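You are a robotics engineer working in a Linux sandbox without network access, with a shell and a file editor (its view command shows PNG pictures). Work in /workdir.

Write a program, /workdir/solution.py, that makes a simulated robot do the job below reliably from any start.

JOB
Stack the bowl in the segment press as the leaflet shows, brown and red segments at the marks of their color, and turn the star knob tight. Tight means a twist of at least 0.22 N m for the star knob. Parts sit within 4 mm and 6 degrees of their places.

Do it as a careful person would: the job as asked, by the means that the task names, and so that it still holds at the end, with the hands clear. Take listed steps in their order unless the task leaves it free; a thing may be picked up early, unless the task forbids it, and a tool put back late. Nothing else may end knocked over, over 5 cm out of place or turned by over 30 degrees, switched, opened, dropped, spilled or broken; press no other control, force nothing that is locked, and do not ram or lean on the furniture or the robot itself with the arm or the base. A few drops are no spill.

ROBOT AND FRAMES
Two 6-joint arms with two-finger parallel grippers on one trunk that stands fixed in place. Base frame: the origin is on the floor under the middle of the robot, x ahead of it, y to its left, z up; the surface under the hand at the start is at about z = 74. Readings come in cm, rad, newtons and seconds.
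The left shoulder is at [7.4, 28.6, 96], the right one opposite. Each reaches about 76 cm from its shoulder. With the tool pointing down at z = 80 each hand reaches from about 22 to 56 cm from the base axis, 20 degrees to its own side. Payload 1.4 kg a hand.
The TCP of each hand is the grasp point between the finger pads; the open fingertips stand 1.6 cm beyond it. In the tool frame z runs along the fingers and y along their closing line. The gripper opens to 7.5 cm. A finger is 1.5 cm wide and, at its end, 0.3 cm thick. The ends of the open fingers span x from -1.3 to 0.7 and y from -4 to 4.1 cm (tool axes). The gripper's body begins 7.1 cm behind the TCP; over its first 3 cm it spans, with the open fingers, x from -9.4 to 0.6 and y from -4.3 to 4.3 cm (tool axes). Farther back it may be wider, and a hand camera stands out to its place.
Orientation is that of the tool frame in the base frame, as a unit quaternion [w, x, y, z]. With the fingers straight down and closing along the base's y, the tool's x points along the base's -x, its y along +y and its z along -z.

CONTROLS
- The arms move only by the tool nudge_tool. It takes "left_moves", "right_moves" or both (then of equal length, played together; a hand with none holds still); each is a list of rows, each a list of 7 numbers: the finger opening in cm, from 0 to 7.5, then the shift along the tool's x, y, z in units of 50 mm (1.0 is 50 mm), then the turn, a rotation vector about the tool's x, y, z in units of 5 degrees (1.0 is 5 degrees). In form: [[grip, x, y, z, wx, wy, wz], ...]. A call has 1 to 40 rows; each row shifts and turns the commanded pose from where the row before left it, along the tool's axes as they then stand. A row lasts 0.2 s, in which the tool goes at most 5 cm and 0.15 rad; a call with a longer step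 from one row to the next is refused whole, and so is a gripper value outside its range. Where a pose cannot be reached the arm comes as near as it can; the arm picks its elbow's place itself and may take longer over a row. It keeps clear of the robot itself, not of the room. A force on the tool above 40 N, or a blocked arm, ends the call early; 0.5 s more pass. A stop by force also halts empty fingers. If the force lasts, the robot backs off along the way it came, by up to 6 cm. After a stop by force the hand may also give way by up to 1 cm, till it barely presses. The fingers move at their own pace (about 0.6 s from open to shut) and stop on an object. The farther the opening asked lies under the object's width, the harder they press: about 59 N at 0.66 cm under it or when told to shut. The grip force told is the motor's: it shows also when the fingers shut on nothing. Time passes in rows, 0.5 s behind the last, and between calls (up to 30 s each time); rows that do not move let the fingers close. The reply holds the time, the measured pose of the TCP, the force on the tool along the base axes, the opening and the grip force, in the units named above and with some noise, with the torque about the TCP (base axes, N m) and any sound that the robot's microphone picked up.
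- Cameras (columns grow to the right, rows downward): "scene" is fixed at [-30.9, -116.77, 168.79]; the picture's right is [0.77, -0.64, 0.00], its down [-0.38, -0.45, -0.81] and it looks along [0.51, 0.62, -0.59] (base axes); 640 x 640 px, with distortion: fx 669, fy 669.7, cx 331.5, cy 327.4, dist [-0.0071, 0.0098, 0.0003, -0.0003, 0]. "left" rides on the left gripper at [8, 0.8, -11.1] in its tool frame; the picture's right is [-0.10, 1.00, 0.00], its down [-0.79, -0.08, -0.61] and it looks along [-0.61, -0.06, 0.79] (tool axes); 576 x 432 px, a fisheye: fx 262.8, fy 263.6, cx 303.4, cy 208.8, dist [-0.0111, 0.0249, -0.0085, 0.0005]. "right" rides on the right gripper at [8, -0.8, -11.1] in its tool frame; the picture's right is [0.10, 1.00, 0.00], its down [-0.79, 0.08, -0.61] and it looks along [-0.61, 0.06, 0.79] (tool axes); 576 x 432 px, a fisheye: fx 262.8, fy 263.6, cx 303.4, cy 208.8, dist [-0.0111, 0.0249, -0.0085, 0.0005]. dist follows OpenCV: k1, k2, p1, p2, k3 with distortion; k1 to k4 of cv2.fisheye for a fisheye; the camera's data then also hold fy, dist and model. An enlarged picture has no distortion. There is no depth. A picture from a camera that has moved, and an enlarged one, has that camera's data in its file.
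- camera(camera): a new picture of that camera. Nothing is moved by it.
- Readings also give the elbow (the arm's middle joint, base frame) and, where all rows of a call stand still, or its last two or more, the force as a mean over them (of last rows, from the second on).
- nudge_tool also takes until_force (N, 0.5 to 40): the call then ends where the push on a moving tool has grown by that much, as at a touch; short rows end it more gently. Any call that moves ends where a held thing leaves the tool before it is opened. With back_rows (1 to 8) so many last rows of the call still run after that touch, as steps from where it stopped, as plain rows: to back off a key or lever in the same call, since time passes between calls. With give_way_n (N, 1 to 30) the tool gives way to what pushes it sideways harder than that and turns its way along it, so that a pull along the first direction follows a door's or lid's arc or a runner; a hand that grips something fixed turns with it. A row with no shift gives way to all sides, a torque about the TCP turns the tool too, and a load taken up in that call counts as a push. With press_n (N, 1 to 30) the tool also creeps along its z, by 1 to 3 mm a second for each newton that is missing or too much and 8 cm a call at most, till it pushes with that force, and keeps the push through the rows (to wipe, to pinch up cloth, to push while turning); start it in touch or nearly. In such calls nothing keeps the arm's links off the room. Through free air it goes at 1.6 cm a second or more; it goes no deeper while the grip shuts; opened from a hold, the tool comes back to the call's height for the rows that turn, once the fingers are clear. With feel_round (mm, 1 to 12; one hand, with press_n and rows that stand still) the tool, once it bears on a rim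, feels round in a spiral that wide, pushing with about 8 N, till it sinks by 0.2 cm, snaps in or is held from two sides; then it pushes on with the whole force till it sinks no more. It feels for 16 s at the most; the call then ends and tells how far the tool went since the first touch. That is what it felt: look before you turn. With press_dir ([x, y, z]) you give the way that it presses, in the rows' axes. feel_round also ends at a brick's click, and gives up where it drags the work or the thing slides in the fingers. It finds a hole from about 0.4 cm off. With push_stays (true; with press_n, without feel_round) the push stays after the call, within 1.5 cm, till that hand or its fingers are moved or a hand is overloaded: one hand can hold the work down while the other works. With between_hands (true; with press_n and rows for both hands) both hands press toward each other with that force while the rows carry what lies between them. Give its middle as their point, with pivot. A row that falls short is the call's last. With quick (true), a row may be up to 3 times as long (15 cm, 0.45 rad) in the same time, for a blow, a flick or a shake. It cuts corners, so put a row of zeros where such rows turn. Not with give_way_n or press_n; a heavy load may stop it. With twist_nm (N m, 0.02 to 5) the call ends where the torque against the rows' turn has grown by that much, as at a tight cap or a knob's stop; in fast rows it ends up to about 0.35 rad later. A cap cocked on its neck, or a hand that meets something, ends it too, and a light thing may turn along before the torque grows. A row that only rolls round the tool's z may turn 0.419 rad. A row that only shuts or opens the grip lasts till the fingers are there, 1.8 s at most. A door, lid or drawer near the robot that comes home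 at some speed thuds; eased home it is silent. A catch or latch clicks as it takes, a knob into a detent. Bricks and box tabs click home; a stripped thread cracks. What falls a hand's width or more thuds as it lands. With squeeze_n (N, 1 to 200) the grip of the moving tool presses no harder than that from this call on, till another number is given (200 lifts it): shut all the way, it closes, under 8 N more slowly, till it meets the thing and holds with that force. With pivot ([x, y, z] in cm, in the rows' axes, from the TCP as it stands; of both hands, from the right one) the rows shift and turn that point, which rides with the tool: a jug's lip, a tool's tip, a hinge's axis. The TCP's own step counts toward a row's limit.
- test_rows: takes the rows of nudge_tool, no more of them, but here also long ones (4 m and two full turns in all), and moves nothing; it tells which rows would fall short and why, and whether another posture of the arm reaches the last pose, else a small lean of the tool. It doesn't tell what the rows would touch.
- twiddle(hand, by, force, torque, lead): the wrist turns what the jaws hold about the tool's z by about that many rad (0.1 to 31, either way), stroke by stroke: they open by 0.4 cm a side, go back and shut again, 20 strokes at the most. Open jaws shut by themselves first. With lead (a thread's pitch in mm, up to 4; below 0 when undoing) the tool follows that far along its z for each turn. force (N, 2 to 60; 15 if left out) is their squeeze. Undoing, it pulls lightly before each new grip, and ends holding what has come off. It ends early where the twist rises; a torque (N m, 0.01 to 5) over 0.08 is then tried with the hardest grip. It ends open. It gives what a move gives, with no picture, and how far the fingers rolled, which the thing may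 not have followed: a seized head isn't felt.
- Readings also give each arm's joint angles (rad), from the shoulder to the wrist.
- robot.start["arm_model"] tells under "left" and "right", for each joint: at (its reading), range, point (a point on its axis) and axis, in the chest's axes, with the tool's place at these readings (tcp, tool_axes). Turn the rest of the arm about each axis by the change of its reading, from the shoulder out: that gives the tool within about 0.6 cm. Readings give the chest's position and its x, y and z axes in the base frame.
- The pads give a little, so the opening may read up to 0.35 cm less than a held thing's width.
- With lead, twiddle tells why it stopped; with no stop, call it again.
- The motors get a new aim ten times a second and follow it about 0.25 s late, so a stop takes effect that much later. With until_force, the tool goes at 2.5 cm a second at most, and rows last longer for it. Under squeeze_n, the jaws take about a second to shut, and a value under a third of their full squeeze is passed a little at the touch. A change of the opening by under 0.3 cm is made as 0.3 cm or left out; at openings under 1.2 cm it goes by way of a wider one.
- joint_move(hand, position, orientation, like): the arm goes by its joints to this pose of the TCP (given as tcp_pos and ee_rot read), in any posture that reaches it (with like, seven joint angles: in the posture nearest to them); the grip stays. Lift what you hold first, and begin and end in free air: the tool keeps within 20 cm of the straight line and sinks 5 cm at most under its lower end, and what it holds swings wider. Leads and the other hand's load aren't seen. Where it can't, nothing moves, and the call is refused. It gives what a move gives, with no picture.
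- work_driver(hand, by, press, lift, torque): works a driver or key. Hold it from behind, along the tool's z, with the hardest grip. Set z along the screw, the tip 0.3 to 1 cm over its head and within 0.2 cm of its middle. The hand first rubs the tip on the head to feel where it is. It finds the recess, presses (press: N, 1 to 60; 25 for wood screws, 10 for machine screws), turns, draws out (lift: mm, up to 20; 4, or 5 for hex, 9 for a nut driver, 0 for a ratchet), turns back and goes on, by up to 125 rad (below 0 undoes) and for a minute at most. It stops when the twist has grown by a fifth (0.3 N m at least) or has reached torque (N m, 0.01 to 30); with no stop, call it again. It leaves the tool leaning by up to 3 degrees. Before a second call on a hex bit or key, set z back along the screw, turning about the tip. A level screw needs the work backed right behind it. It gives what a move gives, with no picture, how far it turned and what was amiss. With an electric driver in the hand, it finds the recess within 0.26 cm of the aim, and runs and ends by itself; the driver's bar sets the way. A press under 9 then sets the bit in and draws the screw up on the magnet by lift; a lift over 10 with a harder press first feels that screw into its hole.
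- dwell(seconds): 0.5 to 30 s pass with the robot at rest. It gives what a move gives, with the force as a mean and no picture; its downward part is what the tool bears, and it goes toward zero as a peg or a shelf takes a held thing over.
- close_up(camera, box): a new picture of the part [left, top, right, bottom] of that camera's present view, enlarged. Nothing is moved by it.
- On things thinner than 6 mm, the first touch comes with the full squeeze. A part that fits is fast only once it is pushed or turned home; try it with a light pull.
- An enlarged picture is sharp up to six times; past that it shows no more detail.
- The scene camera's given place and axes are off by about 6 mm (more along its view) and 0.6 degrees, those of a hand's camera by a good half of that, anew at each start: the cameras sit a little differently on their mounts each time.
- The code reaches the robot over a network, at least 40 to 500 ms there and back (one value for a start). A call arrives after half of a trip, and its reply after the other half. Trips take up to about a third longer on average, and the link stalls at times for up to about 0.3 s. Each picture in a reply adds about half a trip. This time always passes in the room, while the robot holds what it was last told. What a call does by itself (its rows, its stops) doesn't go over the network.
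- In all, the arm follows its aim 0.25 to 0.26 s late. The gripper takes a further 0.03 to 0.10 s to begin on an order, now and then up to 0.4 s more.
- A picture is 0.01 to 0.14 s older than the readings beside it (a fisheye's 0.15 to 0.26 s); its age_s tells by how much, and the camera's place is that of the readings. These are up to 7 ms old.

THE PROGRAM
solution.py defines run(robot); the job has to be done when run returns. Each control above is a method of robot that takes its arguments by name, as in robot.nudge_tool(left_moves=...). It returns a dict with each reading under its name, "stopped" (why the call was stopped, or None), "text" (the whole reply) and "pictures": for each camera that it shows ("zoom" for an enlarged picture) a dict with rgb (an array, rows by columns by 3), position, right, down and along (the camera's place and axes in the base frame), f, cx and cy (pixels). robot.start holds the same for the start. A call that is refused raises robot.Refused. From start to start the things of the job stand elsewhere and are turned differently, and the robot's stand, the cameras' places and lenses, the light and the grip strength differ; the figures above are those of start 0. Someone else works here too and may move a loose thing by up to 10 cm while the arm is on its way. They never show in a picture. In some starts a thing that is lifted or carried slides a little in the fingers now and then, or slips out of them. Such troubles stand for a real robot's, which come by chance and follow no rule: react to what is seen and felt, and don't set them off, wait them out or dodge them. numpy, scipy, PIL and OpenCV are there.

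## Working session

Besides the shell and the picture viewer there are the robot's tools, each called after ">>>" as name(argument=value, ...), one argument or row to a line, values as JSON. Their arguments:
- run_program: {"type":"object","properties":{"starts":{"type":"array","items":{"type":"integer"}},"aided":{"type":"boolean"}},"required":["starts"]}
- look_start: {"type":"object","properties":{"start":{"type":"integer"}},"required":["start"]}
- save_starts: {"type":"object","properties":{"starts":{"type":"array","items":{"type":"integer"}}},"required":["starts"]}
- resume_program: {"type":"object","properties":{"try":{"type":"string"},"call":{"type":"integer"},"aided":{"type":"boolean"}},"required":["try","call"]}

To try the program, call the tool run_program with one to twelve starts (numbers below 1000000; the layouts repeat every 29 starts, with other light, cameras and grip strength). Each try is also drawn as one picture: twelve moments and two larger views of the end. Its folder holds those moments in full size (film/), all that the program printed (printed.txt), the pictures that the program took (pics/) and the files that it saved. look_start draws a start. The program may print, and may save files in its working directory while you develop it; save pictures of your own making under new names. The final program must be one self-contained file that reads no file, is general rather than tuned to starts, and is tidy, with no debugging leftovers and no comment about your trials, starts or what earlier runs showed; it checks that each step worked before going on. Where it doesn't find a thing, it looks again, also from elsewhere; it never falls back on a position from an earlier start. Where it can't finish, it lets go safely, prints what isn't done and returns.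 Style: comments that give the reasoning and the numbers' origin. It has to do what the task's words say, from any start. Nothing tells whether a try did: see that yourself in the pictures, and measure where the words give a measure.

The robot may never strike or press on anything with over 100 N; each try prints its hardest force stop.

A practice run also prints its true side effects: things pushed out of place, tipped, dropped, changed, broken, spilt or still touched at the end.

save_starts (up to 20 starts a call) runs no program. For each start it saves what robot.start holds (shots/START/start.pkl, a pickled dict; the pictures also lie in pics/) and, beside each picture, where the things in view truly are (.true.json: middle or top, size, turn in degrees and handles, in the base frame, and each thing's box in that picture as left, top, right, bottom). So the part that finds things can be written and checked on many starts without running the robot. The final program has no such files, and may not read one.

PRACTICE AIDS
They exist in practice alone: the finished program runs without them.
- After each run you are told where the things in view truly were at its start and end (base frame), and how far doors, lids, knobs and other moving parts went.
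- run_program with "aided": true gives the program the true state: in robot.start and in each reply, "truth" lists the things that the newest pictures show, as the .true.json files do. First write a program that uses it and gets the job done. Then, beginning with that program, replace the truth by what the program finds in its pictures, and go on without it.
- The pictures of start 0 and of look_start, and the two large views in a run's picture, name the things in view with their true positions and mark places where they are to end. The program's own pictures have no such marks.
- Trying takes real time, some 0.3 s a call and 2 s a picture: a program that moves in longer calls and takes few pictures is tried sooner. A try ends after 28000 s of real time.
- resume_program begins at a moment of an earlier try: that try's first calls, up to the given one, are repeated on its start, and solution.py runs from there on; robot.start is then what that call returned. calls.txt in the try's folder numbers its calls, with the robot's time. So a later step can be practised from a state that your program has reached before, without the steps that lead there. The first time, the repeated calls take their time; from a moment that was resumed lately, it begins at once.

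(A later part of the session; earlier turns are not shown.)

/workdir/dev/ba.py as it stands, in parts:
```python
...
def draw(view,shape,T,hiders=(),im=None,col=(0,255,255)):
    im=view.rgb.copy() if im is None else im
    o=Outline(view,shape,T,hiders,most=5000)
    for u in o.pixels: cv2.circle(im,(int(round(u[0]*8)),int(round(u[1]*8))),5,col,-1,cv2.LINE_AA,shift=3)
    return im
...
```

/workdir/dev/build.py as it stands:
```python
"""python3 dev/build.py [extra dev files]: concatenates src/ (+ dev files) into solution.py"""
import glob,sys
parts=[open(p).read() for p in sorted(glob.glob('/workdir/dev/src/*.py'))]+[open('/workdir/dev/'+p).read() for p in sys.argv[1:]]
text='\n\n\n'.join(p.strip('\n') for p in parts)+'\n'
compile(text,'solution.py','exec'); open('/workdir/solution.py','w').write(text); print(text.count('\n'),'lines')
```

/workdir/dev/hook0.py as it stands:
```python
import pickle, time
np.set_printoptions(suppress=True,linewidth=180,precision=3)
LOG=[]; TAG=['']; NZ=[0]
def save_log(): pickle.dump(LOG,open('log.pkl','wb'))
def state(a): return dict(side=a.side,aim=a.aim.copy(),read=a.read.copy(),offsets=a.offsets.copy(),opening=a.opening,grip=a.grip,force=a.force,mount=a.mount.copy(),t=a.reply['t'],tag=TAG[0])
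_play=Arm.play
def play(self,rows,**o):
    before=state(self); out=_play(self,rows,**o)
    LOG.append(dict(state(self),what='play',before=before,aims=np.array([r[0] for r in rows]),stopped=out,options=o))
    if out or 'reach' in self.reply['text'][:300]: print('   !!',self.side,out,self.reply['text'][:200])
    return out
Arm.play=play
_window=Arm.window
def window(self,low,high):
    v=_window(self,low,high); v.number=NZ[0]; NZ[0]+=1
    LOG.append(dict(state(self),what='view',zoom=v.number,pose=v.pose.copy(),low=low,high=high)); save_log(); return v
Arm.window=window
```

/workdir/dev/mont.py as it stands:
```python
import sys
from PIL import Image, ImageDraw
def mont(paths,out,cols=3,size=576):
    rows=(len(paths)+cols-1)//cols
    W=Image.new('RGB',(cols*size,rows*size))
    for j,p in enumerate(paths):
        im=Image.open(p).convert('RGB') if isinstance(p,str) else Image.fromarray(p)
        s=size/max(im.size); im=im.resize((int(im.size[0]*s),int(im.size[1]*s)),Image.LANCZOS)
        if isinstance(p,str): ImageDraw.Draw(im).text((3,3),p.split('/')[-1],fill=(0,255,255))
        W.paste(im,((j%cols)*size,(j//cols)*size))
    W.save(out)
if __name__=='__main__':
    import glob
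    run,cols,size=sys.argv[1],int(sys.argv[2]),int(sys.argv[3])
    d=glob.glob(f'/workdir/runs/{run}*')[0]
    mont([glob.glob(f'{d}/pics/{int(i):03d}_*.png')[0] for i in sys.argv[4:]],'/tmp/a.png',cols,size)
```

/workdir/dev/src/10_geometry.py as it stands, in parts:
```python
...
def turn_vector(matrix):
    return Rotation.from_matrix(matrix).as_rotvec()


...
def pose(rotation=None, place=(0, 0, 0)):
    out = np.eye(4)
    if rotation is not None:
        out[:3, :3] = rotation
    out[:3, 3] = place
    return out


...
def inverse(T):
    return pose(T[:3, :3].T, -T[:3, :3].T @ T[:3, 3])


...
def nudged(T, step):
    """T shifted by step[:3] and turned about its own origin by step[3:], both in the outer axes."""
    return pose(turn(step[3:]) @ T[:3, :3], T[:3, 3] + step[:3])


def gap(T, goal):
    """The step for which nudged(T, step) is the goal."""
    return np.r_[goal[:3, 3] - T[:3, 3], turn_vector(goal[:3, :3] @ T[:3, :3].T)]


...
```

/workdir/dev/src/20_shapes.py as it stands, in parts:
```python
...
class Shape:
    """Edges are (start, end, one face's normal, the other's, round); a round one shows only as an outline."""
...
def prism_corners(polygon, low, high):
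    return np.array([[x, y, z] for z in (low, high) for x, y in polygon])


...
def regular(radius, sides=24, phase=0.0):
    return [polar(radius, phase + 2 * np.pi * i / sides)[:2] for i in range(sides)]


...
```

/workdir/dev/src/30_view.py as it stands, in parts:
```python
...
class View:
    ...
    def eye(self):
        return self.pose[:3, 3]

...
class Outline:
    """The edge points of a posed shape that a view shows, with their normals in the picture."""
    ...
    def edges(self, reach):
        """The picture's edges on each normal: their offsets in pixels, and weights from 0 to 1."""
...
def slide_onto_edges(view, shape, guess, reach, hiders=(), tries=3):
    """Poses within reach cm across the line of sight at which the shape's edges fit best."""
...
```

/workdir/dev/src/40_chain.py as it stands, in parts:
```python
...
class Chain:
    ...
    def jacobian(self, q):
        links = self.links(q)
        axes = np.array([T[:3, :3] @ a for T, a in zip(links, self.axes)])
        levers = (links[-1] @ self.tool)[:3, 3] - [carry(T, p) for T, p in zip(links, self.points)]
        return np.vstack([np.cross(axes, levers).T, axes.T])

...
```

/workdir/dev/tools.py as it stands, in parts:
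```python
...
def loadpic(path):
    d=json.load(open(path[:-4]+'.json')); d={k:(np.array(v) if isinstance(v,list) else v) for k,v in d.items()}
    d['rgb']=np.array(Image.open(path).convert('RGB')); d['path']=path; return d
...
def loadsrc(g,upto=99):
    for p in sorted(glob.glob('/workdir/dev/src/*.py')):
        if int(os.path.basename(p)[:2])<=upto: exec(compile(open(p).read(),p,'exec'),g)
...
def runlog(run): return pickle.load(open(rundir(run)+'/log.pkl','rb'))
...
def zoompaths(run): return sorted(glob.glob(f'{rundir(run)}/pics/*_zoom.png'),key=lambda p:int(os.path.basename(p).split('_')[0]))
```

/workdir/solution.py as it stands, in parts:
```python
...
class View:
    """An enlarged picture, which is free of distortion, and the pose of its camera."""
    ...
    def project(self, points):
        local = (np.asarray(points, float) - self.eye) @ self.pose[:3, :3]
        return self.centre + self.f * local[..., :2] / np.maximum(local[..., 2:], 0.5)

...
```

>>> run_program(
  starts=[3,8,14,15,17,23,25,28],
  aided=true,
)

```text
start 3: the program ran to its end; ended at 89 s after 68 calls; force stops 0; side effects: none; picture: runs/010_start3/film.png
truly, at the start (base frame, cm): segment press middle [28.7, -20.0, 83.3], turned -90.0 degrees; maple segment middle [20.7, -3.1, 76.6], turned -65.0 degrees; walnut segment middle [20.0, 13.4, 76.6], turned 50.0 degrees; maple segment middle [20.1, 2.6, 76.6], turned -121.0 degrees; padauk segment middle [23.1, 27.8, 75.1], turned 2.0 degrees; maple segment middle [27.7, -5.0, 76.6], turned -89.0 degrees; walnut segment middle [27.7, 8.6, 76.6], turned -93.0 degrees; maple segment middle [27.7, 1.8, 76.6], turned -86.0 degrees; padauk segment middle [27.7, 15.4, 76.6], turned -90.0 degrees;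 maple segment middle [34.4, -2.5, 76.6], turned 161.0 degrees; walnut segment middle [33.9, 8.6, 76.6], turned -87.0 degrees; maple segment middle [34.9, 3.5, 76.6], turned 0.0 degrees; padauk segment middle [32.4, 21.5, 76.6], turned -154.0 degrees; centering spider middle [51.6, 4.7, 79.0], turned 138.0 degrees; large walnut ring middle [27.3, -40.0, 76.4], turned -90.0 degrees; middle maple ring middle [35.1, -60.9, 76.4], turned -165.0 degrees
truly, at the end (base frame, cm): segment press middle [28.7, -20.0, 83.3], turned -90.0 degrees; maple segment middle [20.7, -3.1, 76.6], turned -65.0 degrees; walnut segment middle [20.0, 13.4, 76.6], turned 50.0 degrees; maple segment middle [20.1, 2.6, 76.6], turned -121.0 degrees; padauk segment middle [23.1, 27.8, 75.1], turned 2.0 degrees; maple segment middle [27.7, -5.0, 76.6], turned -89.0 degrees; walnut segment middle [27.7, 8.6, 76.6], turned -93.0 degrees; maple segment middle [27.7, 1.8, 76.6], turned -86.0 degrees; padauk segment middle [27.7, 15.4, 76.6], turned -90.0 degrees; maple segment middle [34.4, -2.5, 76.6], turned 161.0 degrees; walnut segment middle [33.9, 8.6, 76.6], turned -87.0 degrees; maple segment middle [34.9, 3.5, 76.6], turned 0.0 degrees; padauk segment middle [32.4, 21.5, 76.6], turned -154.0 degrees; centering spider middle [51.6, 4.7, 79.0], turned 138.0 degrees; large walnut ring middle [27.3, -40.0, 76.4], turned -90.0 degrees; middle maple ring middle [35.1, -60.9, 76.4], turned -165.0 degrees
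[-0.759 -0.042  1.621  1.353  1.576  0.026] 0.18280764415520134
[ 0.026 -0.042  1.621  1.353  1.576  0.026] 0.18280764415520134
[ 0.812 -0.042  1.621  1.353  1.576  0.026] 0.18280764415520134
[-0.756 -0.034  1.612  1.354  1.577  0.029] 0.18167876693290874
[ 0.03  -0.034  1.612  1.354  1.577  0.029] 0.18167876693290874
[ 0.815 -0.034  1.612  1.354  1.577  0.029] 0.18167876693290874

start 8: the program ran to its end; ended at 79 s after 68 calls; force stops 0; side effects: none; picture: runs/010_start8/film.png
truly, at the start (base frame, cm): segment press middle [46.9, -19.9, 83.3], turned -90.0 degrees; maple segment middle [42.1, -6.9, 76.6], turned -93.0 degrees; walnut segment middle [39.9, 8.7, 76.6], turned -88.0 degrees; maple segment middle [39.9, 1.9, 76.6], turned -92.0 degrees; padauk segment middle [38.9, 26.1, 75.2], turned 7.0 degrees; maple segment middle [46.0, -4.9, 76.6], turned -89.0 degrees; walnut segment middle [45.0, 10.6, 76.6], turned 176.0 degrees; maple segment middle [46.1, 1.9, 76.6], turned -86.0 degrees; padauk segment middle [46.9, 16.8, 76.6], turned -61.0 degrees; maple segment middle [52.2, -5.0, 76.6], turned -94.0 degrees; walnut segment middle [52.3, 8.6, 76.6], turned -87.0 degrees; maple segment middle [52.3, 1.8, 76.6], turned -91.0 degrees; padauk segment middle [52.8, 18.0, 76.6], turned 105.0 degrees; centering spider middle [71.6, -20.1, 79.0], turned 179.0 degrees; large walnut ring middle [45.4, -39.9, 76.4], turned -90.0 degrees; middle maple ring middle [53.8, -61.7, 76.4], turned -101.0 degrees
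truly, at the end (base frame, cm): segment press middle [46.9, -19.9, 83.3], turned -90.0 degrees; maple segment middle [42.1, -6.9, 76.6], turned -93.0 degrees; walnut segment middle [39.9, 8.7, 76.6], turned -88.0 degrees; maple segment middle [39.9, 1.9, 76.6], turned -92.0 degrees; padauk segment middle [38.9, 26.1, 75.2], turned 7.0 degrees; maple segment middle [46.0, -4.9, 76.6], turned -89.0 degrees; walnut segment middle [45.0, 10.6, 76.6], turned 176.0 degrees; maple segment middle [46.1, 1.9, 76.6], turned -86.0 degrees; padauk segment middle [46.9, 16.8, 76.6], turned -61.0 degrees; maple segment middle [52.2, -5.0, 76.6], turned -94.0 degrees; walnut segment middle [52.3, 8.6, 76.6], turned -87.0 degrees; maple segment middle [52.3, 1.8, 76.6], turned -91.0 degrees; padauk segment middle [52.8, 18.0, 76.6], turned 105.0 degrees; centering spider middle [71.6, -20.1, 79.0], turned 179.0 degrees; large walnut ring middle [45.4, -39.9, 76.4], turned -90.0 degrees; middle maple ring middle [53.8, -61.7, 76.4], turned -101.0 degrees
[-0.756 -0.042  1.623  1.352  1.577  0.029] 0.1841437314086798
[ 0.03  -0.042  1.623  1.352  1.577  0.029] 0.1841437314086798
[ 0.815 -0.042  1.623  1.352  1.577  0.029] 0.1841437314086798
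[-0.752 -0.04   1.62   1.352  1.578  0.033] 0.18347218373946084
[ 0.034 -0.04   1.62   1.352  1.578  0.033] 0.18347218373946084
[ 0.819 -0.04   1.62   1.352  1.578  0.033] 0.18347218373946084

start 14: the program ran to its end; ended at 87 s after 68 calls; force stops 0; side effects: none; picture: runs/010_start14/film.png
truly, at the start (base frame, cm): segment press middle [33.7, -25.0, 83.3], turned -90.0 degrees; maple segment middle [20.8, -11.1, 75.5], turned -63.0 degrees; walnut segment middle [26.5, 3.6, 76.6], turned -88.0 degrees; maple segment middle [26.5, -3.2, 76.6], turned -92.0 degrees; padauk segment middle [29.7, 15.8, 76.6], turned -9.0 degrees; maple segment middle [32.7, -10.0, 76.6], turned -89.0 degrees; walnut segment middle [32.7, 3.6, 76.6], turned -93.0 degrees; maple segment middle [32.7, -3.2, 76.6], turned -86.0 degrees; padauk segment middle [32.7, 10.4, 76.6], turned -90.0 degrees; maple segment middle [38.9, -10.0, 76.6], turned -94.0 degrees; walnut segment middle [37.4, 7.4, 76.6], turned -180.0 degrees; maple segment middle [37.9, -1.6, 76.6], turned -103.0 degrees; padauk segment middle [37.3, 13.4, 76.6], turned -140.0 degrees; centering spider middle [53.1, -2.7, 79.0], turned 136.0 degrees; large walnut ring middle [32.3, -45.0, 76.4], turned -90.0 degrees; middle maple ring middle [40.0, -60.5, 76.4], turned -90.0 degrees
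truly, at the end (base frame, cm): segment press middle [33.7, -25.0, 83.3], turned -90.0 degrees; maple segment middle [20.8, -11.1, 75.5], turned -63.0 degrees; walnut segment middle [26.5, 3.6, 76.6], turned -88.0 degrees; maple segment middle [26.5, -3.2, 76.6], turned -92.0 degrees; padauk segment middle [29.7, 15.8, 76.6], turned -9.0 degrees; maple segment middle [32.7, -10.0, 76.6], turned -89.0 degrees; walnut segment middle [32.7, 3.6, 76.6], turned -93.0 degrees; maple segment middle [32.7, -3.2, 76.6], turned -86.0 degrees; padauk segment middle [32.7, 10.4, 76.6], turned -90.0 degrees; maple segment middle [38.9, -10.0, 76.6], turned -94.0 degrees; walnut segment middle [37.4, 7.4, 76.6], turned -180.0 degrees; maple segment middle [37.9, -1.6, 76.6], turned -103.0 degrees; padauk segment middle [37.3, 13.4, 76.6], turned -140.0 degrees; centering spider middle [53.1, -2.7, 79.0], turned 136.0 degrees; large walnut ring middle [32.3, -45.0, 76.4], turned -90.0 degrees; middle maple ring middle [40.0, -60.5, 76.4], turned -90.0 degrees
[-0.753 -0.039  1.617  1.354  1.577  0.032] 0.18194931412573534
[ 0.032 -0.039  1.617  1.354  1.577  0.032] 0.18194931412573534
[ 0.818 -0.039  1.617  1.354  1.577  0.032] 0.18194931412573534
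[-0.755 -0.045  1.625  1.352  1.577  0.03 ] 0.18392022461912894
[ 0.031 -0.045  1.625  1.352  1.577  0.03 ] 0.18392022461912894
[ 0.816 -0.045  1.625  1.352  1.577  0.03 ] 0.18392022461912894

start 15: the program ran to its end; ended at 100 s after 68 calls; force stops 0; side effects: none; picture: runs/010_start15/film.png
truly, at the start (base frame, cm): segment press middle [38.7, 30.0, 83.3], turned -90.0 degrees; maple segment middle [31.5, 45.0, 76.6], turned -95.0 degrees; walnut segment middle [31.5, 58.6, 76.6], turned -88.0 degrees; maple segment middle [31.5, 51.8, 76.6], turned -92.0 degrees; padauk segment middle [29.1, 66.6, 76.6], turned -14.0 degrees; maple segment middle [37.7, 45.0, 76.6], turned -89.0 degrees; walnut segment middle [37.7, 58.6, 76.6], turned -93.0 degrees; maple segment middle [37.7, 51.8, 76.6], turned -86.0 degrees; padauk segment middle [39.0, 71.1, 76.6], turned 123.0 degrees; maple segment middle [45.5, 43.1, 76.6], turned 6.0 degrees; walnut segment middle [42.3, 60.2, 76.6], turned -9.0 degrees; maple segment middle [43.6, 55.0, 76.6], turned -11.0 degrees; padauk segment middle [46.4, 76.9, 75.2], turned 12.0 degrees; centering spider middle [56.7, 61.0, 79.0], turned -138.0 degrees; large walnut ring middle [37.3, 10.0, 76.4], turned -90.0 degrees; middle maple ring middle [45.0, -5.5, 76.4], turned -90.0 degrees
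truly, at the end (base frame, cm): segment press middle [38.7, 30.0, 83.3], turned -90.0 degrees; maple segment middle [31.5, 45.0, 76.6], turned -95.0 degrees; walnut segment middle [31.5, 58.6, 76.6], turned -88.0 degrees; maple segment middle [31.5, 51.8, 76.6], turned -92.0 degrees; padauk segment middle [29.1, 66.6, 76.6], turned -14.0 degrees; maple segment middle [37.7, 45.0, 76.6], turned -89.0 degrees; walnut segment middle [37.7, 58.6, 76.6], turned -93.0 degrees; maple segment middle [37.7, 51.8, 76.6], turned -86.0 degrees; padauk segment middle [39.0, 71.1, 76.6], turned 123.0 degrees; maple segment middle [45.5, 43.1, 76.6], turned 6.0 degrees; walnut segment middle [42.3, 60.2, 76.6], turned -9.0 degrees; maple segment middle [43.6, 55.0, 76.6], turned -11.0 degrees; padauk segment middle [46.4, 76.9, 75.2], turned 12.0 degrees; centering spider middle [56.7, 61.0, 79.0], turned -138.0 degrees; large walnut ring middle [37.3, 10.0, 76.4], turned -90.0 degrees; middle maple ring middle [45.0, -5.5, 76.4], turned -90.0 degrees
[-0.754 -0.04   1.618  1.354  1.577  0.031] 0.18229186274478493
[ 0.032 -0.04   1.618  1.354  1.577  0.031] 0.18229186274478493
[ 0.817 -0.04   1.618  1.354  1.577  0.031] 0.18229186274478493
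[-0.754 -0.046  1.626  1.352  1.577  0.03 ] 0.18420373866346007
[ 0.031 -0.046  1.626  1.352  1.577  0.03 ] 0.18420373866346007
[ 0.817 -0.046  1.626  1.352  1.577  0.03 ] 0.18420373866346007

start 17: the program ran to its end; ended at 80 s after 68 calls; force stops 0; side effects: none; picture: runs/010_start17/film.png
truly, at the start (base frame, cm): segment press middle [38.7, -20.0, 83.3], turned -90.0 degrees; maple segment middle [25.4, -6.3, 75.2], turned 93.0 degrees; walnut segment middle [31.5, 8.6, 76.6], turned -88.0 degrees; maple segment middle [31.5, 1.8, 76.6], turned -92.0 degrees; padauk segment middle [31.5, 15.4, 76.6], turned -85.0 degrees; maple segment middle [39.4, -6.0, 76.6], turned 103.0 degrees; walnut segment middle [38.9, 9.3, 76.6], turned -156.0 degrees; maple segment middle [37.7, 1.8, 76.6], turned -86.0 degrees; padauk segment middle [39.2, 25.6, 75.2], turned -13.0 degrees; maple segment middle [43.9, -5.0, 76.6], turned -94.0 degrees; walnut segment middle [43.9, 8.6, 76.6], turned -87.0 degrees; maple segment middle [43.9, 1.8, 76.6], turned -91.0 degrees; padauk segment middle [41.4, 18.2, 76.6], turned 131.0 degrees; centering spider middle [53.3, 13.8, 79.0], turned 14.0 degrees; large walnut ring middle [37.3, -40.0, 76.4], turned -90.0 degrees; middle maple ring middle [45.0, -55.5, 76.4], turned -90.0 degrees
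truly, at the end (base frame, cm): segment press middle [38.7, -20.0, 83.3], turned -90.0 degrees; maple segment middle [25.4, -6.3, 75.2], turned 93.0 degrees; walnut segment middle [31.5, 8.6, 76.6], turned -88.0 degrees; maple segment middle [31.5, 1.8, 76.6], turned -92.0 degrees; padauk segment middle [31.5, 15.4, 76.6], turned -85.0 degrees; maple segment middle [39.4, -6.0, 76.6], turned 103.0 degrees; walnut segment middle [38.9, 9.3, 76.6], turned -156.0 degrees; maple segment middle [37.7, 1.8, 76.6], turned -86.0 degrees; padauk segment middle [39.2, 25.6, 75.2], turned -13.0 degrees; maple segment middle [43.9, -5.0, 76.6], turned -94.0 degrees; walnut segment middle [43.9, 8.6, 76.6], turned -87.0 degrees; maple segment middle [43.9, 1.8, 76.6], turned -91.0 degrees; padauk segment middle [41.4, 18.2, 76.6], turned 131.0 degrees; centering spider middle [53.3, 13.8, 79.0], turned 14.0 degrees; large walnut ring middle [37.3, -40.0, 76.4], turned -90.0 degrees; middle maple ring middle [45.0, -55.5, 76.4], turned -90.0 degrees
[-0.751 -0.041  1.621  1.352  1.578  0.033] 0.18387694568298296
[ 0.034 -0.041  1.621  1.352  1.578  0.033] 0.18387694568298296
[ 0.819 -0.041  1.621  1.352  1.578  0.033] 0.18387694568298296
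[-0.756 -0.044  1.624  1.353  1.577  0.03 ] 0.18330952247784604
[ 0.03  -0.044  1.624  1.353  1.577  0.03 ] 0.18330952247784604
[ 0.815 -0.044  1.624  1.353  1.577  0.03 ] 0.18330952247784604

start 23: the program ran to its end; ended at 79 s after 68 calls; force stops 0; side effects: none; picture: runs/010_start23/film.png
truly, at the start (base frame, cm): segment press middle [38.7, -20.0, 83.3], turned -90.0 degrees; maple segment middle [24.9, -3.5, 75.5], turned -81.0 degrees; walnut segment middle [31.5, 8.6, 76.6], turned -88.0 degrees; maple segment middle [26.3, 0.2, 75.2], turned 100.0 degrees; padauk segment middle [34.9, 21.4, 76.6], turned -137.0 degrees; maple segment middle [37.7, -5.0, 76.6], turned -89.0 degrees; walnut segment middle [37.7, 8.6, 76.6], turned -93.0 degrees; maple segment middle [37.7, 1.8, 76.6], turned -86.0 degrees; padauk segment middle [37.7, 15.4, 76.6], turned -90.0 degrees; maple segment middle [43.9, -5.0, 76.6], turned -94.0 degrees; walnut segment middle [43.9, 8.6, 76.6], turned -87.0 degrees; maple segment middle [43.9, 1.8, 76.6], turned -91.0 degrees; padauk segment middle [42.5, 24.0, 76.1], turned 38.0 degrees; centering spider middle [57.9, 7.2, 79.0], turned 149.0 degrees; large walnut ring middle [37.3, -40.0, 76.4], turned -90.0 degrees; middle maple ring middle [45.0, -55.5, 76.4], turned -90.0 degrees
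truly, at the end (base frame, cm): segment press middle [38.7, -20.0, 83.3], turned -90.0 degrees; maple segment middle [24.9, -3.5, 75.5], turned -81.0 degrees; walnut segment middle [31.5, 8.6, 76.6], turned -88.0 degrees; maple segment middle [26.3, 0.2, 75.2], turned 100.0 degrees; padauk segment middle [34.9, 21.4, 76.6], turned -137.0 degrees; maple segment middle [37.7, -5.0, 76.6], turned -89.0 degrees; walnut segment middle [37.7, 8.6, 76.6], turned -93.0 degrees; maple segment middle [37.7, 1.8, 76.6], turned -86.0 degrees; padauk segment middle [37.7, 15.4, 76.6], turned -90.0 degrees; maple segment middle [43.9, -5.0, 76.6], turned -94.0 degrees; walnut segment middle [43.9, 8.6, 76.6], turned -87.0 degrees; maple segment middle [43.9, 1.8, 76.6], turned -91.0 degrees; padauk segment middle [42.5, 24.0, 76.1], turned 38.0 degrees; centering spider middle [57.9, 7.2, 79.0], turned 149.0 degrees; large walnut ring middle [37.3, -40.0, 76.4], turned -90.0 degrees; middle maple ring middle [45.0, -55.5, 76.4], turned -90.0 degrees
[-0.756 -0.035  1.614  1.354  1.577  0.029] 0.18201294386187405
[ 0.029 -0.035  1.614  1.354  1.577  0.029] 0.18201294386187405
[ 0.815 -0.035  1.614  1.354  1.577  0.029] 0.18201294386187405
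[-0.762 -0.042  1.623  1.351  1.576  0.023] 0.18495597203128233
[ 0.024 -0.042  1.623  1.351  1.576  0.023] 0.18495597203128233
[ 0.809 -0.042  1.623  1.351  1.576  0.023] 0.18495597203128233

start 25: the program ran to its end; ended at 81 s after 68 calls; force stops 0; side effects: none; picture: runs/010_start25/film.png
truly, at the start (base frame, cm): segment press middle [30.2, -19.5, 83.3], turned 173.0 degrees; maple segment middle [25.6, -6.2, 76.6], turned -170.0 degrees; walnut segment middle [26.5, 8.6, 76.6], turned -88.0 degrees; maple segment middle [24.1, 1.4, 76.6], turned 140.0 degrees; padauk segment middle [20.4, 18.5, 75.5], turned -124.0 degrees; maple segment middle [32.7, -5.0, 76.6], turned -89.0 degrees; walnut segment middle [32.7, 8.6, 76.6], turned -93.0 degrees; maple segment middle [32.7, 1.8, 76.6], turned -86.0 degrees; padauk segment middle [35.8, 21.5, 76.6], turned 41.0 degrees; maple segment middle [39.9, -4.9, 76.6], turned -2.0 degrees; walnut segment middle [38.9, 8.6, 76.6], turned -87.0 degrees; maple segment middle [37.1, 2.0, 76.6], turned -100.0 degrees; padauk segment middle [40.5, 14.3, 76.6], turned 162.0 degrees; centering spider middle [53.8, 0.6, 79.0], turned 36.0 degrees; large walnut ring middle [32.3, -40.0, 76.4], turned -90.0 degrees; middle maple ring middle [40.0, -55.5, 76.4], turned -90.0 degrees
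truly, at the end (base frame, cm): segment press middle [30.2, -19.5, 83.3], turned 173.0 degrees; maple segment middle [25.6, -6.2, 76.6], turned -170.0 degrees; walnut segment middle [26.5, 8.6, 76.6], turned -88.0 degrees; maple segment middle [24.1, 1.4, 76.6], turned 140.0 degrees; padauk segment middle [20.4, 18.5, 75.5], turned -124.0 degrees; maple segment middle [32.7, -5.0, 76.6], turned -89.0 degrees; walnut segment middle [32.7, 8.6, 76.6], turned -93.0 degrees; maple segment middle [32.7, 1.8, 76.6], turned -86.0 degrees; padauk segment middle [35.8, 21.5, 76.6], turned 41.0 degrees; maple segment middle [39.9, -4.9, 76.6], turned -2.0 degrees; walnut segment middle [38.9, 8.6, 76.6], turned -87.0 degrees; maple segment middle [37.1, 2.0, 76.6], turned -100.0 degrees; padauk segment middle [40.5, 14.3, 76.6], turned 162.0 degrees; centering spider middle [53.8, 0.6, 79.0], turned 36.0 degrees; large walnut ring middle [32.3, -40.0, 76.4], turned -90.0 degrees; middle maple ring middle [40.0, -55.5, 76.4], turned -90.0 degrees
[-0.755 -0.037  1.615  1.355  1.577  0.029] 0.18120109182571187
[ 0.03  -0.037  1.615  1.355  1.577  0.029] 0.18120109182571187
[ 0.816 -0.037  1.615  1.355  1.577  0.029] 0.18120109182571187
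[-0.76  -0.042  1.622  1.352  1.576  0.025] 0.18433886580032577
[ 0.025 -0.042  1.622  1.352  1.576  0.025] 0.18433886580032577
[ 0.811 -0.042  1.622  1.352  1.576  0.025] 0.18433886580032577

start 28: the program ran to its end; ended at 81 s after 68 calls; force stops 0; side effects: none; picture: runs/010_start28/film.png
truly, at the start (base frame, cm): segment press middle [38.7, -20.0, 83.3], turned -90.0 degrees; maple segment middle [25.7, -2.1, 75.5], turned -97.0 degrees; walnut segment middle [31.5, 8.6, 76.6], turned -88.0 degrees; maple segment middle [31.5, 1.8, 76.6], turned -92.0 degrees; padauk segment middle [30.5, 18.2, 76.6], turned -63.0 degrees; maple segment middle [37.7, -5.0, 76.6], turned -89.0 degrees; walnut segment middle [37.7, 8.6, 76.6], turned -93.0 degrees; maple segment middle [37.7, 1.8, 76.6], turned -86.0 degrees; padauk segment middle [40.4, 18.9, 76.6], turned 102.0 degrees; maple segment middle [42.4, -3.5, 76.6], turned -21.0 degrees; walnut segment middle [43.9, 8.6, 76.6], turned -87.0 degrees; maple segment middle [43.9, 1.8, 76.6], turned -91.0 degrees; padauk segment middle [44.8, 18.2, 76.6], turned -81.0 degrees; centering spider middle [61.1, -16.6, 79.0], turned -116.0 degrees; large walnut ring middle [37.3, -40.0, 76.4], turned -90.0 degrees; middle maple ring middle [44.4, -63.8, 76.3], turned 94.0 degrees
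truly, at the end (base frame, cm): segment press middle [38.7, -20.0, 83.3], turned -90.0 degrees; maple segment middle [25.7, -2.1, 75.5], turned -97.0 degrees; walnut segment middle [31.5, 8.6, 76.6], turned -88.0 degrees; maple segment middle [31.5, 1.8, 76.6], turned -92.0 degrees; padauk segment middle [30.5, 18.2, 76.6], turned -63.0 degrees; maple segment middle [37.7, -5.0, 76.6], turned -89.0 degrees; walnut segment middle [37.7, 8.6, 76.6], turned -93.0 degrees; maple segment middle [37.7, 1.8, 76.6], turned -86.0 degrees; padauk segment middle [40.4, 18.9, 76.6], turned 102.0 degrees; maple segment middle [42.4, -3.5, 76.6], turned -21.0 degrees; walnut segment middle [43.9, 8.6, 76.6], turned -87.0 degrees; maple segment middle [43.9, 1.8, 76.6], turned -91.0 degrees; padauk segment middle [44.8, 18.2, 76.6], turned -81.0 degrees; centering spider middle [61.1, -16.6, 79.0], turned -116.0 degrees; large walnut ring middle [37.3, -40.0, 76.4], turned -90.0 degrees; middle maple ring middle [44.4, -63.8, 76.3], turned 94.0 degrees
[-0.756 -0.044  1.624  1.352  1.577  0.028] 0.1834304717502817
[ 0.029 -0.044  1.624  1.352  1.577  0.028] 0.1834304717502817
[ 0.814 -0.044  1.624  1.352  1.577  0.028] 0.1834304717502817
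[-0.751 -0.035  1.615  1.352  1.578  0.034] 0.18411347311228776
[ 0.034 -0.035  1.615  1.352  1.578  0.034] 0.18411347311228776
[ 0.819 -0.035  1.615  1.352  1.578  0.034] 0.18411347311228865
```

```bash
ls /workdir/runs
```

```text
003_start0
004_start3
005_start0
006_start0
007_start0
008_start0
009_start3
009_start7
010_start14
010_start15
010_start17
010_start23
010_start25
010_start28
010_start3
010_start8
```

```bash
cd /workdir
cat >> dev/tools.py <<'E'
DATA=['9_7']+[f'10_{k}' for k in (3,8,14,15,17,23,25,28)]
def views_of(run,View,tag=None,side=None):
    z=zoompaths(run); out=[]
    for l in runlog(run):
        if l['what']=='view' and (tag is None or l['tag']==tag) and (side is None or l['side']==side):
            v=View(loadpic(z[l['zoom']])); v.pose=l['pose']; v.log=l; out.append(v)
    return out
def gamma(im,g=.5): return (255*(im/255.)**g).astype(np.uint8)
E
python3 - <<'E'
import sys; sys.path.insert(0,'/workdir/dev')
from tools import *
loadsrc(globals())
V=views_of('10_3',View,'fingers')
ims=[]
for v in (V[1],V[4]):
    im=cv2.resize(np.clip(v.rgb*3.,0,255).astype(np.uint8),None,fx=1.5,fy=1.5,interpolation=cv2.INTER_CUBIC)
    v.pose=v.log['mount']; g=v.log['opening']/2; print(g,v.pose)
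    for s in(-1,1):
        for z in np.arange(1.6,-7.5,-1):
            for dy in(0,1,2):
                u=v.project(np.array([.65,s*(g+dy),z]))*1.5+.25; cv2.circle(im,(int(u[0]),int(u[1])),2,(0,255,255),-1)
            for x in(-1.3,-3,-5):
                u=v.project(np.array([x,s*g,z]))*1.5+.25; cv2.circle(im,(int(u[0]),int(u[1])),1,(255,0,255),-1)
    ims.append(im)
Image.fromarray(np.hstack(ims)).save('/tmp/a.png')
E
```

```text
1.735 [[ -0.097  -0.787  -0.609   7.983]
 [  0.995  -0.078  -0.058   0.704]
 [ -0.002  -0.611   0.791 -11.159]
 [  0.      0.      0.      1.   ]]
1.715 [[  0.097  -0.786  -0.61    8.176]
 [  0.995   0.077   0.059  -0.808]
 [  0.     -0.613   0.79  -11.167]
 [  0.      0.      0.      1.   ]]
```

View /tmp/a.png

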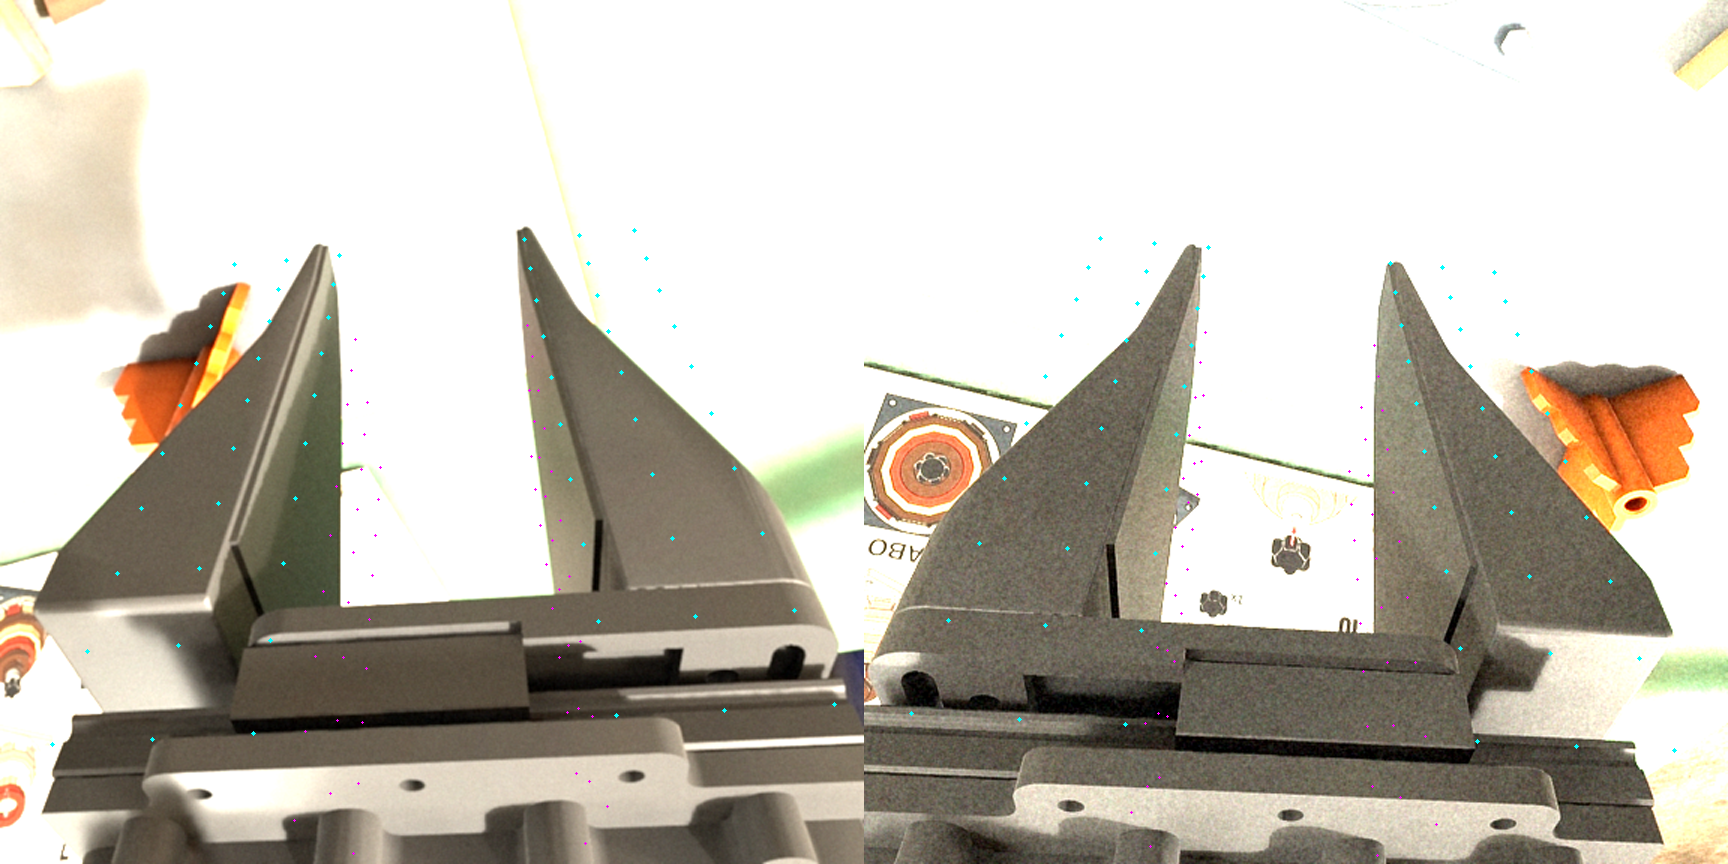

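```bash
cd /workdir; cat > dev/fingerfit.py <<'E'
from tools import *
loadsrc(globals())
from ba import draw
def make(p,opening):
    E=[];S=[]
    for s in(-1,1):
        P=lambda x,y,z:np.array([x,s*(opening/2+y),z])
        out=[P(p['x0'],p['o0'],1.6),P(p['x1'],p['o1'],p['z1']),P(p['x2'],p['o2'],p['z2'])]
        back=[P(p['b0'],p['i0'],p['zb0']),P(p['b1'],p['i1'],p['zb1']),P(p['b2'],p['i2'],-3.2)]
        tip=P(p['x0'],p['i0'],1.6)
        for a,b in list(zip(out,out[1:]))+list(zip(back,back[1:]))+[(tip,out[0]),(tip,back[0])]: E.append((a,b,X,X,False))
    return Shape(E,[prism_corners(regular(.1,4),50,51)],spacing=.1)
p=dict(x0=.6,o0=.22,x1=.65,o1=.7,z1=-.8,x2=.65,o2=2.3,z2=-3.8,b0=-.8,i0=0.,zb0=1.6,b1=-2.,i1=.05,zb1=-.5,b2=-4.,i2=.15)
free=['x0','o0','x1','o1','z1','x2','o2','z2','b0','i0','b1','i1','zb1','b2','i2']
G=[]
for r in DATA:
    for side in('left','right'):
        V=views_of(r,View,'fingers',side)
        for v in V: v.pose=v.log['mount']
        sh=make(p,V[1].log['opening']); T=slide_onto_edges(V[1],sh,np.eye(4),.7,tries=1)[0]
        G.append([V,T,r,side])
for width in(8,5,3,2,1.5,1,1):
    n=len(free)+6*len(G); data=[]
    for i,(V,T,_,_) in enumerate(G):
        for v in V:
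            g=v.log['opening']; sh=make(p,g); o=Outline(v,sh,T,most=4000); off,w=o.edges(int(2.5*width)+2); J6=o.jacobian()
            J=np.zeros((len(o),n)); J[:,len(free)+6*i:len(free)+6*i+6]=J6
            for j,k in enumerate(free):
                q=dict(p); q[k]+=1e-5; s2=make(q,g)
                if len(s2.points)==len(sh.points): J[:,j]=(J6[:,:3]*((s2.points-sh.points)[o.index]/1e-5@T[:3,:3].T)).sum(1)
            data.append((J,off,w))
    J=np.vstack([d[0] for d in data]); off=np.vstack([d[1] for d in data]); w=np.vstack([d[2] for d in data])
    st=np.zeros(n); K=np.r_[np.full(len(free),4.0),np.tile(1/np.square([.2,.2,.2,.005,.005,.005]),len(G))]
    pull=np.r_[np.zeros(len(free)),np.concatenate([gap(g[1],np.eye(4)) for g in G])]
    for _ in range(6):
        near=w*np.exp(-.5*((off-(J@st)[:,None])/width)**2); tot=near.sum(1); tg=(near*off).sum(1)/np.maximum(tot,1e-9); tr=.2*tot/(tot+.25)/width**2
        H=J.T@(tr[:,None]*J)+np.diag(K); st=np.linalg.solve(H,J.T@(tr*tg)+K*pull)
    for j,k in enumerate(free): p[k]+=st[j]
    for i,g in enumerate(G): g[1]=nudged(g[1],st[len(free)+6*i:len(free)+6*i+6])
    print(width,(w*(np.abs(off-(J@st)[:,None])<1.6)).max(1).mean())
sd=np.sqrt(np.diag(np.linalg.inv(H))); print(' '.join(f'{k}={p[k]:.3f}({sd[j]:.3f})' for j,k in enumerate(free)))
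for V,T,r,side in G:
    m=inverse(T)@V[0].pose; print(r,side,V[0].pose[:3,3],m[:3,3],turn_vector(T[:3,:3])*1000,[v.log['opening'] for v in V])
pickle.dump({(r,s):inverse(T)@V[0].pose for V,T,r,s in G},open('/workdir/dev/mounts.pkl','wb'))
mont([draw(v,make(p,v.log['opening']),G[i][1]) for i in(2,3) for v in G[i][0]],'/tmp/a.png',3,500)
E
cd dev; time python3 fingerfit.py
```

```text
8 0.46843815
5 0.84466356
3 0.97238576
2 0.97156197
1.5 0.96927613
1 0.96791595
1 0.96677035
x0=0.608(0.047) o0=0.278(0.004) x1=0.629(0.047) o1=0.754(0.006) z1=-1.152(0.025) x2=0.634(0.048) o2=1.958(0.192) z2=-4.050(0.462) b0=-0.468(0.053) i0=0.008(0.003) b1=-1.742(0.071) i1=0.010(0.004) zb1=0.203(0.062) b2=-4.830(0.056) i2=0.222(0.005)
9_7 left [  8.065   0.855 -11.087] [  8.567   1.056 -11.637] [ 1.461 -0.809  1.898] [7.49, 3.51, 1.51]
9_7 right [  7.93   -0.791 -11.171] [  7.795  -1.112 -10.793] [-2.4   -3.801 -0.327] [7.49, 3.51, 1.51]
10_3 left [  7.983   0.704 -11.159] [  7.737   0.886 -11.257] [-2.951  0.224  3.917] [7.48, 3.47, 1.5]
10_3 right [  8.176  -0.808 -11.167] [  7.98   -0.689 -11.143] [ 0.589 -5.107 -1.736] [7.45, 3.43, 1.46]
10_8 left [  7.976   0.801 -11.174] [  7.951   0.75  -10.671] [1.187 0.967 2.214] [7.5, 3.5, 1.5]
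10_8 right [  8.033  -0.912 -11.166] [  8.366  -0.827 -11.415] [-0.457  1.047 -5.366] [7.5, 3.5, 1.5]
10_14 left [  8.05    0.877 -11.138] [  7.647   0.875 -10.816] [ 1.226  5.787 -1.597] [7.5, 3.5, 1.5]
10_14 right [  7.907  -0.82  -11.169] [  7.787  -0.952 -11.377] [ 2.406 -5.97  -2.593] [7.5, 3.5, 1.5]
10_15 left [  8.025   0.852 -11.141] [  7.937   0.845 -10.885] [-1.838 -5.889  5.522] [7.47, 3.48, 1.47]
10_15 right [  7.878  -0.837 -11.171] [  8.302  -1.015 -11.451] [-8.269  2.777  4.107] [7.5, 3.51, 1.5]
10_17 left [  8.009   0.909 -11.177] [  8.236   0.74  -10.786] [-5.078  6.819  5.684] [7.49, 3.51, 1.48]
10_17 right [  7.927  -0.815 -11.14 ] [  8.272  -0.387 -10.711] [ 3.428 -3.25   1.858] [7.49, 3.51, 1.48]
10_23 left [  8.148   0.797 -11.163] [  7.519   1.078 -10.424] [-0.484 -2.038 -1.012] [7.48, 3.47, 1.46]
10_23 right [  7.982  -0.639 -11.202] [  8.237  -0.598 -11.146] [-2.246  0.106 -5.053] [7.51, 3.5, 1.5]
10_25 left [  8.087   0.813 -11.15 ] [  7.991   0.498 -10.946] [ 5.564  1.767 -2.027] [7.5, 3.5, 1.5]
10_25 right [  7.98   -0.687 -11.209] [  7.895  -0.723 -10.761] [0.057 2.579 4.919] [7.5, 3.5, 1.5]
10_28 left [  7.927   0.765 -11.163] [  8.477   0.822 -11.557] [-0.982  3.902  4.176] [7.5, 3.5, 1.5]
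10_28 right [  8.165  -0.94  -11.222] [  7.571  -0.645 -10.679] [-10.19    1.059   3.156] [7.5, 3.5, 1.5]
real	0m49.034s
user	0m49.956s
sys	0m0.446s
```

View /tmp/a.png

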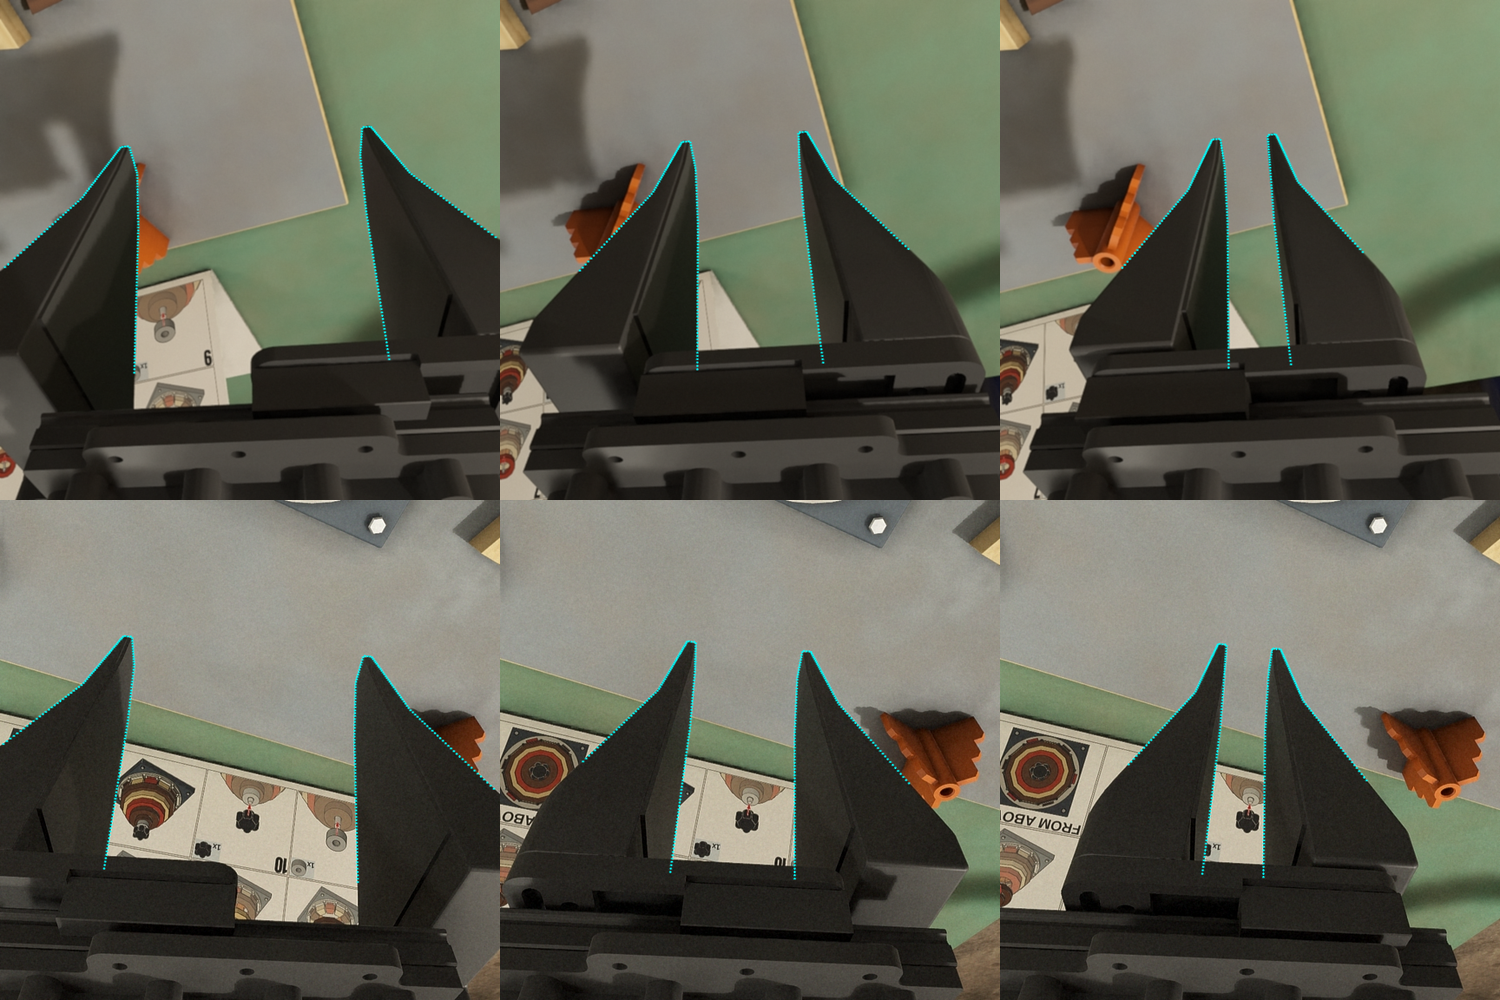

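```bash
cd /workdir
python3 dev/mont.py 006 4 430 48 51 53 55 57 61 64 73 74 75 77 80; python3 - <<'E'
import sys; sys.path.insert(0,'/workdir/dev')
from tools import *
z=zoompaths('10_14'); mont([z[21],z[23],z[25]],'/tmp/b.png',3,640)
E
```

```text
Traceback (most recent call last):
  File "/workdir/dev/mont.py", line 16, in <module>
    mont([glob.glob(f'{d}/pics/{int(i):03d}_*.png')[0] for i in sys.argv[4:]],'/tmp/a.png',cols,size)
          ~~~~~~~~~~~~~~~~~~~~~~~~~~~~~~~~~~~~~~~~~^^^
IndexError: list index out of range
```

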